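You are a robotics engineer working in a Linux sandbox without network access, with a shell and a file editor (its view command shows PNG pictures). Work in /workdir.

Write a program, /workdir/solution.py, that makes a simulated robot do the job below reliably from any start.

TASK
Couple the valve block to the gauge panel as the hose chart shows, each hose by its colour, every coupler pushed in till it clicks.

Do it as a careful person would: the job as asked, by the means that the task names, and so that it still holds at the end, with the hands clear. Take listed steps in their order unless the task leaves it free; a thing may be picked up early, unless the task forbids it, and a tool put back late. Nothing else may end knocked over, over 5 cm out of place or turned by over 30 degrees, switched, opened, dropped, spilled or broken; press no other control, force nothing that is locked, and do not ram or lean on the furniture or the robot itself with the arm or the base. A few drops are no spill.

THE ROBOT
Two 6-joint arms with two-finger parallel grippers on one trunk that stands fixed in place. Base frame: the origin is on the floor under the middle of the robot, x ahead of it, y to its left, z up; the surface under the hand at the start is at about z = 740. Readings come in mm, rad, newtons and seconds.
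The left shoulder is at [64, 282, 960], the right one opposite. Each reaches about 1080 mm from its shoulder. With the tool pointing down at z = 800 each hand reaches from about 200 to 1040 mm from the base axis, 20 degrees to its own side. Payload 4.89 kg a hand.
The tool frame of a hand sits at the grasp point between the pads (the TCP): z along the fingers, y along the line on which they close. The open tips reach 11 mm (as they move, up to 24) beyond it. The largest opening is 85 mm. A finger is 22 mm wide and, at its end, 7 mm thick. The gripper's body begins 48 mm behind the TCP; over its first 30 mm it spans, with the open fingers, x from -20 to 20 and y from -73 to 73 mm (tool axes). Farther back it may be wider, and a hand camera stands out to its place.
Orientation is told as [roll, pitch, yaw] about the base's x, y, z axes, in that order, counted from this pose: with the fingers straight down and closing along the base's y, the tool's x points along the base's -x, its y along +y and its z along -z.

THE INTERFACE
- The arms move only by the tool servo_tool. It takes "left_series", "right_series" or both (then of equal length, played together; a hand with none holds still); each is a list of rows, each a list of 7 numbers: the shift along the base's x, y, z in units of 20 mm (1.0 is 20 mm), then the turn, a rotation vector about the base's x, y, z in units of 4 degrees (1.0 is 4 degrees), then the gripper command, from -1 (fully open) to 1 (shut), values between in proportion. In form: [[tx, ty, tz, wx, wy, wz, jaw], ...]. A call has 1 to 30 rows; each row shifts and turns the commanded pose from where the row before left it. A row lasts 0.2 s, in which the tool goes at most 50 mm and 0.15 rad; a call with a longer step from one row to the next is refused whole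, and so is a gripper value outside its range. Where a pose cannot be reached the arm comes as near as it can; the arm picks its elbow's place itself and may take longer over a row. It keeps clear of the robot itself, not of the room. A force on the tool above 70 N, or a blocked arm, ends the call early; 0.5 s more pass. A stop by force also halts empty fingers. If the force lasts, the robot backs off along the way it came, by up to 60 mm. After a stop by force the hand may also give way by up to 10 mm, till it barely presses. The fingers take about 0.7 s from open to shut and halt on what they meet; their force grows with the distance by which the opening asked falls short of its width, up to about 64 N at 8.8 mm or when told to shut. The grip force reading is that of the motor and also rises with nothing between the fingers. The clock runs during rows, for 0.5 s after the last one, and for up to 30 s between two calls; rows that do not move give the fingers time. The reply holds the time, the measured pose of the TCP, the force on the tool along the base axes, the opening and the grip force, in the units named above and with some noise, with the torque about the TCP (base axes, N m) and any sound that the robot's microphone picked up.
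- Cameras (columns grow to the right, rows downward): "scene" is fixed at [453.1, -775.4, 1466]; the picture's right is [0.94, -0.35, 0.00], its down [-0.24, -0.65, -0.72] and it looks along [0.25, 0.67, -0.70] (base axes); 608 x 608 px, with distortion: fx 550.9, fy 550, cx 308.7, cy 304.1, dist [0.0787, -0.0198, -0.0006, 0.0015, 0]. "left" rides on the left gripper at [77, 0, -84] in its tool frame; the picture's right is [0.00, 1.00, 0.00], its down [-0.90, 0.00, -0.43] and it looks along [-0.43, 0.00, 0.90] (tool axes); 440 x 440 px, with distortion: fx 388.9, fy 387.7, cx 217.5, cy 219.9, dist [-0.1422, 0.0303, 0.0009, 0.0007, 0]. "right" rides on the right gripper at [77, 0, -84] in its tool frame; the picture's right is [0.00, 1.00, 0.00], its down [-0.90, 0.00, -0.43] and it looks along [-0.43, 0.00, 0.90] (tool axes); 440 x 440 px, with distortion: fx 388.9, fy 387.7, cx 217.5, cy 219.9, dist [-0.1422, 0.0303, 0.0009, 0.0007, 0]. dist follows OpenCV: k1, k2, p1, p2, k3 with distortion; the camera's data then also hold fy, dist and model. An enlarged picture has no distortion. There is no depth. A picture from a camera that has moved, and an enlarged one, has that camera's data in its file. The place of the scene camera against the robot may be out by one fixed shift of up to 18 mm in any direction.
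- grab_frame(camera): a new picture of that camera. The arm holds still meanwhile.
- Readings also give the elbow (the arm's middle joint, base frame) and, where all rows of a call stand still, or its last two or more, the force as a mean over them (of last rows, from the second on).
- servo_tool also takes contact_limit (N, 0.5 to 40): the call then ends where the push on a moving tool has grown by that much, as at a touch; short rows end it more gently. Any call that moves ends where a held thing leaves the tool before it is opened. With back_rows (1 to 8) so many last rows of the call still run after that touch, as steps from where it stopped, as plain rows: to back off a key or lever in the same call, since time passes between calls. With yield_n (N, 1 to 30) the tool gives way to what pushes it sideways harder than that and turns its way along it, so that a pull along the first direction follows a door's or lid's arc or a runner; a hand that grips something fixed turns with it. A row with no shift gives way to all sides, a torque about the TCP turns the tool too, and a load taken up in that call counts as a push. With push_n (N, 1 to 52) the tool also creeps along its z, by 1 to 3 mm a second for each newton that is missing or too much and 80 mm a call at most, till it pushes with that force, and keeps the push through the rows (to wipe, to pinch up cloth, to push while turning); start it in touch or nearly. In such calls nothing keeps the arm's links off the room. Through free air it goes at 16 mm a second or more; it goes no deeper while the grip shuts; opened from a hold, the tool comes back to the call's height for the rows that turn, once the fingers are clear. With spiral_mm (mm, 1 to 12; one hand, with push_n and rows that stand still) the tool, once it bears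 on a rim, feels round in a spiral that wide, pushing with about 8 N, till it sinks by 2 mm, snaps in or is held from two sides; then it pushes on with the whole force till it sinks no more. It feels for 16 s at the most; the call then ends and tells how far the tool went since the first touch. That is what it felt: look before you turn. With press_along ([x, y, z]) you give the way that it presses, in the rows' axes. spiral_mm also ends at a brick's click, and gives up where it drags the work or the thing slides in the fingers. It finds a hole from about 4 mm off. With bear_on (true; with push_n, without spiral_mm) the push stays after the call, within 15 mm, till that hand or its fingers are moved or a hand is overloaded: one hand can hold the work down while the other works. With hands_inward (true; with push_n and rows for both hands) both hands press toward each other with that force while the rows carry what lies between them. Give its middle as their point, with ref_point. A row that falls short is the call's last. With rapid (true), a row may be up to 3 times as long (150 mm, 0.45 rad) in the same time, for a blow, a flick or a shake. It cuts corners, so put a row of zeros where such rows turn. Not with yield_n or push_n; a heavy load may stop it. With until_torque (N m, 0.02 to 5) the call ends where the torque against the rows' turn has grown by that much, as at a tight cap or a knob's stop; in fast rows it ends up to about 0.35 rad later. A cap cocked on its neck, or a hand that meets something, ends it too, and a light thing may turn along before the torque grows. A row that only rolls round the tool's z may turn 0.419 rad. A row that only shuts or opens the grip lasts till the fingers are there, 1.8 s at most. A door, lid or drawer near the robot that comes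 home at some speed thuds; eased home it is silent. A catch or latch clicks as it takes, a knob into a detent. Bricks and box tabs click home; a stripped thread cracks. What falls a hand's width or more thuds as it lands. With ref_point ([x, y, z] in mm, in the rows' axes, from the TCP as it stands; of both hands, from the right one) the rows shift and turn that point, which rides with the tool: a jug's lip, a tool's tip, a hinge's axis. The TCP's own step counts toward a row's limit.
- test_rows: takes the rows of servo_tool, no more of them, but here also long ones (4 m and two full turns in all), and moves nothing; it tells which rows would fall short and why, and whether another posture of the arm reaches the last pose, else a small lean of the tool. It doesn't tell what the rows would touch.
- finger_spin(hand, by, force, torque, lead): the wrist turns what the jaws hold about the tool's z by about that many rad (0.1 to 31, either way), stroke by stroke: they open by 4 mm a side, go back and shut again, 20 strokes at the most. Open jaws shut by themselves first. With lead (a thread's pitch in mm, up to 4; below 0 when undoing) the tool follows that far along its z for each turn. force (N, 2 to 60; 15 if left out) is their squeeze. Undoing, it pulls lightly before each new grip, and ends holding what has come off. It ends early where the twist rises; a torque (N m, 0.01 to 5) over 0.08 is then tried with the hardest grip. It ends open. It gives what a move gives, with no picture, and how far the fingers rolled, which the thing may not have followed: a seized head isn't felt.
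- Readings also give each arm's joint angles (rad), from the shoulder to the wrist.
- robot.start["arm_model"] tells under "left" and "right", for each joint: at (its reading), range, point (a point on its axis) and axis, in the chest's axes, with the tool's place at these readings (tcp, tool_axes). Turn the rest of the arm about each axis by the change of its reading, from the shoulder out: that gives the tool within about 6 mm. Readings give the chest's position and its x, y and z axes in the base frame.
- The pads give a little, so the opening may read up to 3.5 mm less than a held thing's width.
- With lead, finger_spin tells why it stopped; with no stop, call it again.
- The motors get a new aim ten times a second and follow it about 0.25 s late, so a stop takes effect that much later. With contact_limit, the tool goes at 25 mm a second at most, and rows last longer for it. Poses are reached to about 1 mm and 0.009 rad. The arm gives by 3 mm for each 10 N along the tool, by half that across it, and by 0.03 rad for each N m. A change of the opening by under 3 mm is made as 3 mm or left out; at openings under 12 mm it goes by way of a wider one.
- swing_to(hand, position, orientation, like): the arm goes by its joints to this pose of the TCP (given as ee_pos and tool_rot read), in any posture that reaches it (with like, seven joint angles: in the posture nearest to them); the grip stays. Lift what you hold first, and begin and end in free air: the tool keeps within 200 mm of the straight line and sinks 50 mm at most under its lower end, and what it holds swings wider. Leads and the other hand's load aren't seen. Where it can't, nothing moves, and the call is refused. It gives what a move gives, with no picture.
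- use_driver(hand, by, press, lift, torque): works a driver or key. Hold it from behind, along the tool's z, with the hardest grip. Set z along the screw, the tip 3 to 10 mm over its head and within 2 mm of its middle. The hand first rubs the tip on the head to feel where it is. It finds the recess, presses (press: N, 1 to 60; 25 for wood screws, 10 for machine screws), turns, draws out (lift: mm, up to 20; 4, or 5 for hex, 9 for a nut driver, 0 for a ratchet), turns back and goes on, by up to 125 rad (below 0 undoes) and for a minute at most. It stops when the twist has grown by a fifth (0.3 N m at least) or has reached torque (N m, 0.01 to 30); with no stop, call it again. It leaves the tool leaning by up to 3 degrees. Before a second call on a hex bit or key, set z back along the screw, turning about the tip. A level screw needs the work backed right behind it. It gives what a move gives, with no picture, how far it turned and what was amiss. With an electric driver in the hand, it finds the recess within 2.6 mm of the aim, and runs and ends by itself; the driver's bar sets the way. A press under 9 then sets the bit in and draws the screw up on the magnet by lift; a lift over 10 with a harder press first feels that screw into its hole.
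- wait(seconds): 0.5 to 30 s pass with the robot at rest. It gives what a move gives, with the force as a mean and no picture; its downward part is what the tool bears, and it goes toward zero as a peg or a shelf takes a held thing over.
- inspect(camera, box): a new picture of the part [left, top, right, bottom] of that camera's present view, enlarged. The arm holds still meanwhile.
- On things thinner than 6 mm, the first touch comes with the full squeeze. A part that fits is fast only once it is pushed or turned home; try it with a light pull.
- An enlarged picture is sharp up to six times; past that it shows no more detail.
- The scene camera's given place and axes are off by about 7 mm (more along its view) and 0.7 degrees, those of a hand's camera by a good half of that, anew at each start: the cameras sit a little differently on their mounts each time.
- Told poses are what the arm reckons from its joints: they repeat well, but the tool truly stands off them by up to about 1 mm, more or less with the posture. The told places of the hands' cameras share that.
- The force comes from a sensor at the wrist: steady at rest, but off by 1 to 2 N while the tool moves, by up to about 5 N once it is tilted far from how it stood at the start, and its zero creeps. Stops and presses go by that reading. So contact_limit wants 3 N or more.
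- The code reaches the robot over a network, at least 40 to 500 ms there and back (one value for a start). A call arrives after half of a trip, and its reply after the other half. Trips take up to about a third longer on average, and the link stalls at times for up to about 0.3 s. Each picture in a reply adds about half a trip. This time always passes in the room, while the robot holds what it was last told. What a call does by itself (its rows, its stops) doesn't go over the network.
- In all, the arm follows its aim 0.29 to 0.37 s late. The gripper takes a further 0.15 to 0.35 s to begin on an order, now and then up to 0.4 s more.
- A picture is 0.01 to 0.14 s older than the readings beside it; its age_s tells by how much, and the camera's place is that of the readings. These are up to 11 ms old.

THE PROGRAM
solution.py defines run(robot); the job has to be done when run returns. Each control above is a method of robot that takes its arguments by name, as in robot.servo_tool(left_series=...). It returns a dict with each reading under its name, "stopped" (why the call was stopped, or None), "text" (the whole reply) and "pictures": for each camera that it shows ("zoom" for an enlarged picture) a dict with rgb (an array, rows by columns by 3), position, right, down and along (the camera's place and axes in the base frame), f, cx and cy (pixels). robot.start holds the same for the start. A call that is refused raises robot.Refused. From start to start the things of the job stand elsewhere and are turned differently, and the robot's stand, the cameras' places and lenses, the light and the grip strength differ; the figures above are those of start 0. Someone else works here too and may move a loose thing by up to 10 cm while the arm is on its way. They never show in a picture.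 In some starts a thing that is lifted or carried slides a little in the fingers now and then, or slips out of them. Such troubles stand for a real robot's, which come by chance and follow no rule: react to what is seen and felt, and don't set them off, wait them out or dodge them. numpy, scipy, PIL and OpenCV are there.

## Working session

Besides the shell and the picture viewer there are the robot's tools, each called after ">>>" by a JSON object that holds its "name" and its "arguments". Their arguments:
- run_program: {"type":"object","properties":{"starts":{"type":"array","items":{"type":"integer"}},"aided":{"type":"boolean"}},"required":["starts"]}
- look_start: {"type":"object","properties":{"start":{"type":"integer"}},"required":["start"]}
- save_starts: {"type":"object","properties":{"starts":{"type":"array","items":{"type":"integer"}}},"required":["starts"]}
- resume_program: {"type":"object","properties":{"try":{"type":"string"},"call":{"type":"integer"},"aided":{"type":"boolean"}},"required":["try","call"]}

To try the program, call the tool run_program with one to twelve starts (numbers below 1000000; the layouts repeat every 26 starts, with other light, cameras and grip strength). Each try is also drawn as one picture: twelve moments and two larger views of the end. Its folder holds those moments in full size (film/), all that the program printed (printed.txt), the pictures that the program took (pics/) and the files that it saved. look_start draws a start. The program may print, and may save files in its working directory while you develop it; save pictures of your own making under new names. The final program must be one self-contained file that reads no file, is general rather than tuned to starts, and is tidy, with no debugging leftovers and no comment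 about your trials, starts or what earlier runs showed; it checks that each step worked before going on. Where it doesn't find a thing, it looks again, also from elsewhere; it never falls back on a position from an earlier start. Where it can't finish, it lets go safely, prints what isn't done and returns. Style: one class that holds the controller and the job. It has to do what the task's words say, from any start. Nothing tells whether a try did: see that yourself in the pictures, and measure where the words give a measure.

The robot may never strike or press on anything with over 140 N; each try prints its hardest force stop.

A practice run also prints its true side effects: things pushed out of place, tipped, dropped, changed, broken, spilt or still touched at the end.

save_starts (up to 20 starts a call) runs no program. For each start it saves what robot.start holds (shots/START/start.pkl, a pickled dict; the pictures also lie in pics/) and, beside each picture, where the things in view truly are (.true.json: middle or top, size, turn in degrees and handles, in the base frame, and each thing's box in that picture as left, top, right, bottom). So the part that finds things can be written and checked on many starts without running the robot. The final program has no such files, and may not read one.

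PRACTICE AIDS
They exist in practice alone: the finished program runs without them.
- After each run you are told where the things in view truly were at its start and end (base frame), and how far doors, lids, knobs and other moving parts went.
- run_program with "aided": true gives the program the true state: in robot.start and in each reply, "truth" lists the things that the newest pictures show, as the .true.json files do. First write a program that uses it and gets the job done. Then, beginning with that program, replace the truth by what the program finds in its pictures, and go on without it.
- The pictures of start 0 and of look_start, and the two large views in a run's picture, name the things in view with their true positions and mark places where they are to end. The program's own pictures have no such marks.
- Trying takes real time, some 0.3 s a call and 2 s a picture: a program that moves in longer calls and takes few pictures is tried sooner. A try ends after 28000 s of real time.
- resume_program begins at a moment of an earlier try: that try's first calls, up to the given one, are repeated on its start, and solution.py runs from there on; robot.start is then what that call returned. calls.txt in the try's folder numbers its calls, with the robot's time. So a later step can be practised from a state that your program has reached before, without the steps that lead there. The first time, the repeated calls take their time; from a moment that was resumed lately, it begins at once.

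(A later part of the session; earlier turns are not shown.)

```bash
cd /workdir && wc -l core.py dev.py && sed -n 1,420p core.py
```

```text
 1213 core.py
   77 dev.py
 1290 total
"""Couple the valve block to the gauge panel as the hose chart shows.

Lengths are in mm, angles in degrees, forces in N.  A hand's attitude is a yaw about the
vertical and a pitch that swings the fingers toward the side of the hand camera.
"""
import itertools

import cv2
import numpy as np
from scipy.ndimage import map_coordinates
from scipy.optimize import least_squares
from scipy.sparse.csgraph import connected_components, dijkstra, minimum_spanning_tree
from scipy.spatial.distance import cdist
from scipy.spatial.transform import Rotation

HANDS = ("left", "right")
UP = np.array([0.0, 0.0, 1.0])

# Hue range of each hose colour; black is told by its darkness.
HUES = {"red": (-25, 12), "orange": (12, 35), "yellow": (35, 70), "green": (85, 170), "blue": (195, 255)}
COLOURS = (*HUES, "black")

# The rig, from the middle of the valve ports at bench level: x away from the robot, y to its left.
PORT_NAMES = ("PTABRL", "123456")
VALVE, GAUGE = 0, 1
ROW_X, ROW_PITCH, ROW_TOP = (0.0, 138.0), (46.0, 54.0), (42.0, 34.0)
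LABEL_SIZE, LABEL_X, PORT_RISE = 26.5, -29.0, 14.0
BENCH_X, BENCH_Y = (-165.0, 520.0), 640.0
# Fixed things as x from, x to, half width, height at the front, height at the back.
VALVE_BLOCK = ((-46, 20, 138, 42, 42), (-11, 11, 126, 56, 56), (-30, 2, 166, 32, 32))
GAUGE_PANEL = ((90, 160, 162, 34, 34), (127, 149, 146, 48, 48), (160, 262, 162, 40, 100), (188, 232, 192, 32, 32))
CHART, BACK_WALL = ((275, 520, 400, 10, 420),), ((520, 900, 900, 500, 500),)
FIXTURES = VALVE_BLOCK + GAUGE_PANEL + CHART + BACK_WALL
CHART_FACE = ((280, 520, 420, 0, 280),)

# A hose has a coupler at each end: steel nose, coloured sleeve, steel ferrule.
HOSE, NOSE, SLEEVE, FERRULE, RADIUS = 500.0, 13.0, 28.0, 15.0, 8.0

# Cells of a bench map hold the number of a colour, or one of these.
BARE, UNSEEN = -1, -2

# Points of a hand in its tool frame.
CAMERA, CAMERA_TILT = np.array([77.0, 0.0, -84.0]), 25.5
HEEL = np.array([-11.0, 0.0, 24.0])     # fingertip corner that takes a lying coupler
TOE = np.array([11.0, 0.0, 24.0])       # fingertip corner that pushes a standing one home
OPEN, AJAR = 85.0, 28.0
STIFFNESS = 2.0                         # N for each mm that a pushing hand is held back


class Trouble(Exception):
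    """A step did not work out."""


class HoseJob:
    """Controller of the two arms and the job of coupling the hoses."""

    def __init__(self, robot):
        self.robot = robot
        self.state = dict(robot.start)
        self.sounds = []
        self.opening = dict.fromkeys(HANDS, OPEN)
        self.mount = {hand: np.zeros(6) for hand in HANDS}
        self.tint = {hand: np.ones(3) for hand in HANDS}
        self.arms = {hand: self.measure_arm(hand) for hand in HANDS}
        self.rig = {}
        self.origin = np.array([720.0, 0.0, 740.0])
        self.rig_axes = np.eye(3)
        self.outline = self.hull_points(AJAR)
        self.chart = {}         # colour -> its gauge port and its valve port
        self.side = {}          # colour -> 1 if the hose lies on the left, -1 on the right
        self.standing = {}      # port -> colour of the coupler that stands in it
        self.clicked = set()
        self.awkward = []       # places where a coupler could not be taken
        self.held = None        # where the held coupler lay, and the hand's lean against it
        self.busy = None

    # ------------------------------------------------------------------ geometry

    @staticmethod
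    def turn(axis, angle):
        return Rotation.from_euler(axis, angle, degrees=True).as_matrix()

    @staticmethod
    def attitude(yaw, pitch):
        """Tool axes as columns."""
        cy, sy = np.cos(np.radians(yaw)), np.sin(np.radians(yaw))
        cp, sp = np.cos(np.radians(pitch)), np.sin(np.radians(pitch))
        return np.array([[-cy * cp, -sy, -cy * sp], [-sy * cp, cy, -sy * sp], [sp, 0.0, -cp]])

    @staticmethod
    def wrap(angle):
        return (angle + 180.0) % 360.0 - 180.0

    def to_base(self, points):
        return np.asarray(points, float) @ self.rig_axes.T + self.origin

    def to_rig(self, points):
        return (np.asarray(points, float) - self.origin) @ self.rig_axes

    @staticmethod
    def label_place(row, column):
        return np.array([ROW_X[row] + LABEL_X, (2.5 - column) * ROW_PITCH[row], ROW_TOP[row]])

    def port_place(self, port, hand=None):
        """Middle of a port's mouth; with a hand, as that arm reckons it."""
        local = self.label_place(*port) + [-LABEL_X, 0.0, PORT_RISE]
        if hand is None:
            return self.to_base(local)
        return self.rig[hand][:3] + self.turn("z", self.rig[hand][3]) @ local

    # ------------------------------------------------------------------ reach and clearance

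    def measure_arm(self, hand):
        model = self.state["arm_model"][hand]
        points = np.array(model["point"]) + self.state["chest position"]
        across = np.array(model["axis"][1])
        planar = points - np.outer(points @ across, across)
        hand_link = np.linalg.norm(points[6] - points[5] - (points[6] - points[5]) @ np.array(model["axis"][6])
                                   * np.array(model["axis"][6]))
        wrist = points[5] + np.array(model["axis"][5]) * ((points[6] - points[5]) @ np.array(model["axis"][5]))
        return {"base": points[0], "offset": (points[5] - points[0]) @ across, "link": hand_link,
                "tool": np.linalg.norm(np.array(model["tcp"]) + self.state["chest position"] - wrist),
                "span": np.linalg.norm(planar[3] - planar[1]) + np.linalg.norm(planar[4] - planar[3])}

    def heading(self, hand, place):
        away = np.asarray(place) - self.arms[hand]["base"]
        return np.degrees(np.arctan2(away[1], away[0]))

    def unwind(self, hand, place, yaw):
        """The turn of that yaw which the wrist can take at this place."""
        heading = self.heading(hand, place)
        return heading + self.wrap(yaw - heading)

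    def posture(self, hand, place, axes):
        """Spare reach of the arm, roll of its last joint, and the places of its two wrist housings."""
        arm = self.arms[hand]
        wrist = place - arm["tool"] * axes[:, 2]
        away = wrist - arm["base"]
        swing = np.arctan2(away[1], away[0]) - np.arcsin(arm["offset"] / max(np.hypot(*away[:2]), 200.0))
        ahead = np.array([np.cos(swing), np.sin(swing), 0.0])
        x, y, z = axes[:, 2]
        link = np.array([-z * ahead[0], -z * ahead[1], x * ahead[0] + y * ahead[1]])
        link /= max(np.linalg.norm(link), 1e-6)
        joint = wrist - arm["link"] * link
        spare = arm["span"] - np.hypot((joint - arm["base"]) @ ahead, joint[2] - arm["base"][2])
        roll = np.degrees(np.arctan2(link @ axes[:, 1], -link @ axes[:, 0]))
        return spare, roll, np.array([wrist, joint])

    def reaches(self, hand, place, yaw, pitch, margin=12.0):
        spare, roll, _ = self.posture(hand, place, self.attitude(yaw, pitch))
        return spare > margin and abs(roll) < 160.0 and abs(self.wrap(yaw - self.heading(hand, place))) < 160.0

    @staticmethod
    def hand_parts(opening):
        """Corners of the convex parts of a hand, in its tool frame: fingers first."""
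        inner = opening / 2
        tip = 24.0 - 13.0 * (opening / OPEN) ** 2.5
        parts = []
        for side in (-1, 1):
            pad = itertools.product((-11, 11), (inner, inner + 7), (tip, tip - 38))
            back = itertools.product((-11, 11), (inner + 7, inner + 12), (tip - 6, tip - 38))
            link = [*itertools.product((-15, 15), (inner + 2, inner + 32), (tip - 42,)),
                    *itertools.product((-19, 19), (10, 66 + opening / 12), (-62, -82))]
            parts += [np.array(list(part), float) * [1, side, 1] for part in (pad, back, link)]
        ring = [(39 * np.cos(a), 39 * np.sin(a)) for a in np.arange(8) * np.pi / 4]
        parts.append(np.array([(x, y, z) for x, y in ring for z in (-100, -150, -200)]))
        parts.append(np.array(list(itertools.product((-54, -30), (-20, 20), (-84, -120))), float))
        parts.append(np.array([(x, y, z) for x, z in ((65, -97), (88, -83), (98, -104), (76, -115))
                               for y in (-15, 15)], float))
        return parts

    def hull_points(self, opening):
        """Points that outline a hand."""
        points = [(a + b) / 2 for part in self.hand_parts(opening)
                  for a, b in itertools.combinations_with_replacement(part, 2)]
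        return np.unique(np.round(points), axis=0)

    def gap_to_fixtures(self, points):
        """Distance of each point from the blocks, the chart and the standing couplers."""
        x, y, z = self.to_rig(points).T
        gap = np.full(len(x), 1e3)
        for x0, x1, half, front, back in FIXTURES:
            top = np.interp(x, (x0, x1), (front, back))
            slope = np.hypot(1.0, (back - front) / (x1 - x0))
            outside = np.stack([np.maximum(x0 - x, x - x1), np.abs(y) - half, (z - top) / slope])
            gap = np.minimum(gap, np.linalg.norm(np.maximum(outside, 0), axis=0) + np.minimum(outside.max(0), 0))
        for port in self.standing:
            px, py, pz = self.to_rig(self.port_place(port))
            gap = np.minimum(gap, np.maximum(np.hypot(x - px, y - py) - RADIUS, z - pz - SLEEVE - FERRULE - 5))
        return gap

    def clearance(self, hand, place, yaw, pitch, outline):
        axes = self.attitude(yaw, pitch)
        housings = self.posture(hand, place, axes)[2]
        return min(self.gap_to_fixtures(place + outline @ axes.T).min(), self.gap_to_fixtures(housings).min() - 70.0)

    # ------------------------------------------------------------------ arm control

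    def note(self, reply):
        self.state.update(reply)
        if reply.get("heard"):
            self.sounds.append(str(reply["heard"]))
        return reply

    def pose(self, hand):
        axes = Rotation.from_euler("xyz", self.state[hand + "_tool_rot"]).as_matrix() @ self.attitude(0, 0)
        return np.array(self.state[hand + "_ee_pos"], float), axes

    def angles(self, hand):
        place, axes = self.pose(hand)
        yaw = np.degrees(np.arctan2(-axes[0, 1], axes[1, 1]))
        return self.unwind(hand, place, yaw), np.degrees(np.arctan2(axes[2, 0], -axes[2, 2]))

    def point(self, hand, local):
        place, axes = self.pose(hand)
        return place + axes @ local

    def force(self, hand):
        return np.array(self.state[hand + "_ft_force"], float)

    def row(self, hand, shift=(0, 0, 0), turn=(0, 0, 0)):
        jaw = float(np.clip(1 - 2 * self.opening[hand] / OPEN, -1, 1))
        return [float(v) / 20 for v in shift] + [float(np.degrees(v)) / 4 for v in turn] + [jaw]

    def play(self, hand, rows, **options):
        """Run the rows; tells whether they all ran."""
        for first in range(0, len(rows), 30):
            reply = self.note(self.robot.servo_tool(**{hand + "_series": rows[first:first + 30]}, **options))
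            if reply["stopped"] or "out of reach" in reply["text"]:
                return False
        return True

    def follow(self, hand, poses, speed=45.0, rest=0, **options):
        """Go through poses (place, yaw, pitch), drawn in toward the arm's base where they are too far."""
        place, axes = self.pose(hand)
        last = np.r_[place, self.angles(hand)]
        rows = []
        for goal, yaw, pitch in poses:
            goal = np.r_[goal, self.unwind(hand, goal, yaw), pitch]
            change = goal - last
            count = max(1, int(np.ceil(max(np.linalg.norm(change[:3]) / speed, np.hypot(*change[3:]) / 7.5))))
            for step in range(1, count + 1):
                now = last + change * step / count
                next_place, next_axes = now[:3], self.attitude(*now[3:])
                for _ in range(4):
                    lack = 6.0 - self.posture(hand, next_place, next_axes)[0]
                    inward = (self.arms[hand]["base"] - next_place) * [1, 1, 0]
                    next_place = next_place + max(lack, 0.0) * inward / np.linalg.norm(inward)
                turn = Rotation.from_matrix(next_axes @ axes.T).as_rotvec()
                parts = int(np.ceil(max(np.linalg.norm(next_place - place) / 49, np.linalg.norm(turn) / 0.148, 0.1)))
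                rows += [self.row(hand, (next_place - place) / parts, turn / parts)] * parts
                place, axes = next_place, next_axes
            last = goal
        return self.play(hand, rows + [self.row(hand)] * rest, **options)

    def go(self, hand, place, yaw, pitch, **options):
        return self.follow(hand, [(place, yaw, pitch)], **options)

    def shift(self, hand, by, speed=10.0, rest=0, **options):
        """Move the commanded place, whatever the tool is bearing on."""
        count = max(1, int(np.ceil(np.linalg.norm(by) / speed)))
        return self.play(hand, [self.row(hand, np.asarray(by) / count)] * count + [self.row(hand)] * rest, **options)

    def set_jaws(self, hand, opening):
        self.opening[hand] = opening
        self.play(hand, [self.row(hand)])
        return self.state[hand + "_width"]

    def travel(self, hand, place, yaw, pitch, speed=45.0, over=230.0):
        """Go to a pose by way of the free air over the bench."""
        self.take_over(hand)
        start = self.pose(hand)[0]
        level = self.origin[2] + over
        poses = []
        if start[2] < level - 5:
            poses.append((np.r_[start[:2], level], *self.angles(hand)))
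        if place[2] < level - 5:
            poses.append((np.r_[place[:2], level], yaw, pitch))
        if not self.follow(hand, poses + [(place, yaw, pitch)], speed=speed):
            raise Trouble(f"the {hand} arm was held up on its way")

    def park(self, hand):
        side = 1 if hand == "left" else -1
        self.travel(hand, np.array([480.0, side * 560.0, self.origin[2] + 330.0]), 0.0, 0.0)

    def take_over(self, hand):
        """Only one arm is over the bench at a time."""
        if self.busy != hand:
            other = self.busy = HANDS[1 - HANDS.index(hand)]
            self.park(other)
            self.busy = hand

    # ------------------------------------------------------------------ cameras

    def picture(self, hand, around=None, span=90.0):
        """A picture of a hand camera; around a place, an enlarged one about span wide."""
        if around is None:
            shot = self.note(self.robot.grab_frame(camera=hand))["pictures"][hand]
        else:
            whole = around[0]
            middle = self.project(whole, around[1])[0]
            half = np.clip(span / 2 * whole["K"][0, 0] / np.linalg.norm(around[1] - whole["origin"]), 40, 200)
            middle = np.clip(middle, half, whole["rgb"].shape[0] - half)
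            box = [int(v) for v in np.r_[middle - half, middle + half]]
            shot = self.note(self.robot.inspect(camera=hand, box=box))["pictures"]["zoom"]
        view = {"hand": hand, "rgb": shot["rgb"].astype(np.float32), "tool": self.pose(hand),
                "opening": self.state[hand + "_width"], "lens": np.array(shot.get("dist", np.zeros(5)), float),
                "K": np.array([[shot["f"], 0, shot["cx"]], [0, shot.get("fy", shot["f"]), shot["cy"]], [0, 0, 1.0]]),
                "told": (np.array(shot["position"], float), np.array([shot["right"], shot["down"], shot["along"]]))}
        return self.mounted(view, self.mount[hand])

    @staticmethod
    def mounted(view, mount):
        """The view with its camera's place and axes corrected for the way it sits on its mount."""
        origin, axes = view["told"]
        axes = Rotation.from_rotvec(mount[3:], degrees=True).as_matrix() @ axes
        return {**view, "origin": origin - mount[:3] @ axes, "axes": axes}

    @staticmethod
    def project(view, points):
        local = (np.reshape(points, (-1, 3)) - view["origin"]) @ view["axes"].T
        x, y = np.clip(local[:, :2] / np.maximum(local[:, 2:], 1.0), -1.5, 1.5).T
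        k1, k2, p1, p2, k3 = view["lens"]
        r2 = x * x + y * y
        scale = 1 + r2 * (k1 + r2 * (k2 + r2 * k3))
        bent = np.c_[x * scale + 2 * p1 * x * y + p2 * (r2 + 2 * x * x), y * scale + p1 * (r2 + 2 * y * y) + 2 * p2 * x * y]
        return bent * np.diag(view["K"])[:2] + view["K"][:2, 2]

    @staticmethod
    def straighten(view, pixels):
        """Pixels as directions in the camera's axes, with a depth of one."""
        flat = cv2.undistortPointsIter(np.asarray(pixels, float).reshape(-1, 1, 2), view["K"], view["lens"],
                                       None, None, (cv2.TERM_CRITERIA_COUNT, 20, 0)).reshape(-1, 2)
        return np.c_[flat, np.ones(len(flat))]

    @staticmethod
    def on_level(view, directions, level):
        rays = directions @ view["axes"]
        return view["origin"] + rays * ((level - view["origin"][2]) / np.minimum(rays[:, 2], -1e-3))[:, None]

    def vantage(self, hand, target, distance, yaw, pitch=CAMERA_TILT, aside=0.0):
        """A pose in reach that has the camera look at the target, as near to this attitude as may be."""
        heading = self.heading(hand, target)
        off = self.wrap(yaw - heading)
        for cut, share in sorted(itertools.product(range(0, 65, 5), (1.0, 0.75, 0.5, 0.25, 0.0)),
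                                 key=lambda c: c[0] + 0.2 * abs(off) * (1 - c[1])):
            axes = self.attitude(heading + off * share, pitch - cut)
            sight = self.attitude(heading + off * share, pitch - cut - CAMERA_TILT)[:, 2]
            place = target - distance * sight - axes @ CAMERA + aside * axes[:, 1]
            place[2] = max(place[2], self.origin[2] + 170.0)
            if pitch - cut > -45 and self.reaches(hand, place, heading + off * share, pitch - cut):
                return place, heading + off * share, pitch - cut
        return None

    def look(self, hand, target, distance, yaw, pitch=CAMERA_TILT, aside=0.0):
        pose = self.vantage(hand, target, distance, yaw, pitch, aside)
        if pose is None:
            return None
        self.opening[hand] = OPEN
        self.travel(hand, *pose)
        return self.picture(hand)

    def unhidden(self, view):
        """Pixels that the hand's own fingers leave free."""
        free = np.ones(view["rgb"].shape[:2], np.uint8)
        place, axes = view["tool"]
        for part in self.hand_parts(view["opening"])[:6]:
            corners = self.project(view, place + part @ axes.T)
            cv2.fillConvexPoly(free, cv2.convexHull(np.round(corners).astype(np.int32)), 0)
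        size = int(view["K"][0, 0] / 40) | 1
        return cv2.erode(free, np.ones((size, size), np.uint8)) > 0

    def facing(self, view, fixtures, margin=3.0):
        """Pixels whose line of sight meets one of these fixtures."""
        size = len(view["rgb"])
        grid = np.mgrid[:size:2, :size:2][::-1]
        rays = self.straighten(view, grid.reshape(2, -1).T) @ view["axes"] @ self.rig_axes
        hit = np.zeros(len(rays), bool)
        for x0, x1, half, front, back in fixtures:
            slope = (back - front) / (x1 - x0)
            normals = np.array([(-1, 0, 0), (1, 0, 0), (0, -1, 0), (0, 1, 0), (0, 0, -1), (-slope, 0, 1)])
            room = np.array([-x0, x1, half, half, 0, front - slope * x0]) + margin - normals @ self.to_rig(view["origin"])
            rate = rays @ normals.T + 1e-9
            hit |= np.where(rate < 0, room / rate, 0).max(1) < np.where(rate > 0, room / rate, np.inf).min(1)
        return hit.reshape(grid.shape[1:]).repeat(2, 0).repeat(2, 1)[:size, :size]

    def sample(self, view, image, points, outside):
        """Values of an image at the pixels where a view shows these points."""
        u, v = np.round(self.project(view, points)).astype(int).T
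        inside = (np.minimum(u, v) >= 0) & (np.maximum(u, v) < len(image))
        return np.where(inside, image[v * inside, u * inside], outside).reshape(np.shape(points)[:-1])

    def paint(self, view, distance, darkness=0.47):
        """Number of the hose colour at each pixel, or BARE, for things at about this distance."""
        scale = view["K"][0, 0] / distance
        rgb = cv2.GaussianBlur(view["rgb"], (0, 0), max(0.6, 0.3 * scale)) / self.tint[view["hand"]].astype(np.float32)
        hue, saturation, value = cv2.split(cv2.cvtColor(rgb / 255, cv2.COLOR_RGB2HSV))
        hue = np.where(hue > 300, hue - 360, hue)
        small = cv2.resize(rgb.min(2) / 255, None, fx=0.25, fy=0.25, interpolation=cv2.INTER_AREA)
        ground = cv2.resize(cv2.morphologyEx(small, cv2.MORPH_CLOSE, self.disc(11 * scale)), value.shape[::-1])
        painted = np.full(value.shape, BARE, np.int8)
        painted[(value < darkness * ground) & (saturation < 0.3)] = COLOURS.index("black")
        for number, (low, high) in enumerate(HUES.values()):
            painted[(hue >= low) & (hue < high) & (saturation > 0.3) & (saturation * value > 0.045)] = number
        return painted

    @staticmethod
    def disc(width):
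        return cv2.getStructuringElement(cv2.MORPH_ELLIPSE, (int(width) | 1, int(width) | 1))

    # ------------------------------------------------------------------ finding the rig

    def find_labels(self, view):
        """Corners of the white port labels in a view, as directions."""
        white = cv2.GaussianBlur(view["rgb"].min(2), (0, 0), 0.7)
        bright = (white > 0.6 * np.percentile(white, 90)).astype(np.uint8)
        labels = []
        for contour in cv2.findContours(bright, cv2.RETR_LIST, cv2.CHAIN_APPROX_NONE)[0]:
            if cv2.contourArea(contour, True) > -120:
                continue
```

```bash
cd /workdir && cat dev.py && ls runs | tail -5
```

```text
import pickle, time, traceback, builtins
LOG=None
def print(*a):
    global LOG
    LOG=LOG or open('log.txt','w')
    builtins.print(*a,file=LOG,flush=True)
def brief(o):
    if isinstance(o,np.ndarray): return str(np.round(o,1)) if o.size<12 else 'arr'
    if isinstance(o,dict): return '{'+' '.join(brief(v) for k,v in o.items())+'}' if len(o)<9 else 'dict'
    if isinstance(o,(list,tuple)): return '('+' '.join(brief(v) for v in o[:8])+')'
    if isinstance(o,(float,np.floating)): return '%.1f'%o if abs(o)>2 else '%.2f'%o
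    return str(o)
class Dev(HoseJob):
    n=0; calls=0; depth=0; verbose=False
    def log(self,*a): print('%6.1f c%d v%d'%(self.state['time_s'],self.calls,self.n),'  '*self.depth,*[brief(x) for x in a])
    def note(self,r):
        self.calls+=1
        if r.get('heard'): self.log('HEARD',r['heard'])
        if r.get('truth'): self.truth=r['truth']
        return super().note(r)
    def dump(self,v,name):
        pickle.dump((v,{k:getattr(self,k) for k in 'origin rig_axes rig mount tint standing clicked chart side awkward busy held'.split()},self.state.get('truth')),open(name,'wb'))
    def picture(self,*a,**k):
        v=super().picture(*a,**k)
        self.dump({**v,'rgb':v['rgb'].astype(np.uint8)},f'v{self.n:03d}.pkl'); self.n+=1
        return v
    def play(self,hand,rows,**o):
        ok=super().play(hand,rows,**o)
        if (not ok and 'as much as was asked' not in self.state['text']) or 'spiral_mm' in o: self.log('!!',str([l[:220] for l in self.state['text'].split('\n') if not l.startswith(('left_','right_','chest','time_s','left joints','right joints'))]))
        if self.verbose: self.log('.',self.point(hand,self.verbose[0])-self.verbose[1],np.array(self.angles(hand)),self.force(hand),self.state[hand+'_width'])
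        return ok
    def scene(self): self.note(self.robot.grab_frame(camera='scene'))
    def enter_bore(self,hand,nose,mouth):
        self.verbose=(nose,mouth)
        try: return super().enter_bore(hand,nose,mouth)
        finally: self.verbose=False
    def press_home(self,hand,port,*a):
        self.verbose=(TOE,self.port_place(port,hand))
        try: return super().press_home(hand,port,*a)
        finally: self.verbose=False
    def pick(self,hand,coupler,lean):
        r=super().pick(hand,coupler,lean)
        self.log('picked: bench',self.held[0]['middle'][2]-RADIUS,'rig z',self.rig[hand][2],'moved',self.held[0]['middle']-coupler['middle'],'w',self.state[hand+'_width'])
        return r
    def examine(self,c):
        r=super().examine(c)
        t=[x for x in self.state.get('truth') or [] if x['name']==c['colour']+' coupler']
        if t and r:
            x=min(t,key=lambda x:np.linalg.norm(np.array(x['centre'])-r['middle'])); self.log('err',r['middle']-x['centre'],self.wrap(r['yaw']-x['yaw']-90),x['tilt'])
        return r
    def work_on(self,colour,port):
        self.dump(None,f's{self.calls:04d}.pkl')
        try: return super().work_on(colour,port)
        finally: self.scene()
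    def calibrate(self,hand):
        super().calibrate(hand); self.log(hand,self.rig[hand],self.mount[hand],self.tint[hand])
    def check_ports(self):
        before=set(self.clicked); super().check_ports(); self.log('doubtful',str(before-self.clicked))
def traced(name):
    f=getattr(Dev,name)
    def g(self,*a,**k):
        t=time.process_time(); self.log('>',name,*[x for x in a if not (isinstance(x,np.ndarray) and x.size>12)]) if name in LOUD else None; self.depth+=1
        try: r=f(self,*a,**k)
        finally: self.depth-=1
        if r is not None or name not in LOUD: self.log('<',name,r,'cpu',time.process_time()-t)
        return r
    setattr(Dev,name,g)
LOUD='work_on pick lay plug press_home fetch let_go sweep_mouth press_again'.split()
for _n in LOUD+'chart_rows order_of_work examine staging_way enter_bore held_sideways choose_pinch'.split(): traced(_n)
def run(robot):
    np.set_printoptions(suppress=True,precision=2,linewidth=200)
    j=Dev(robot); t=time.time()
    try: j.run()
    except Exception: print(traceback.format_exc())
    j.scene(); j.log('END real',time.time()-t)
017_start5
017_start6
017_start7
017_start8
017_start9
```

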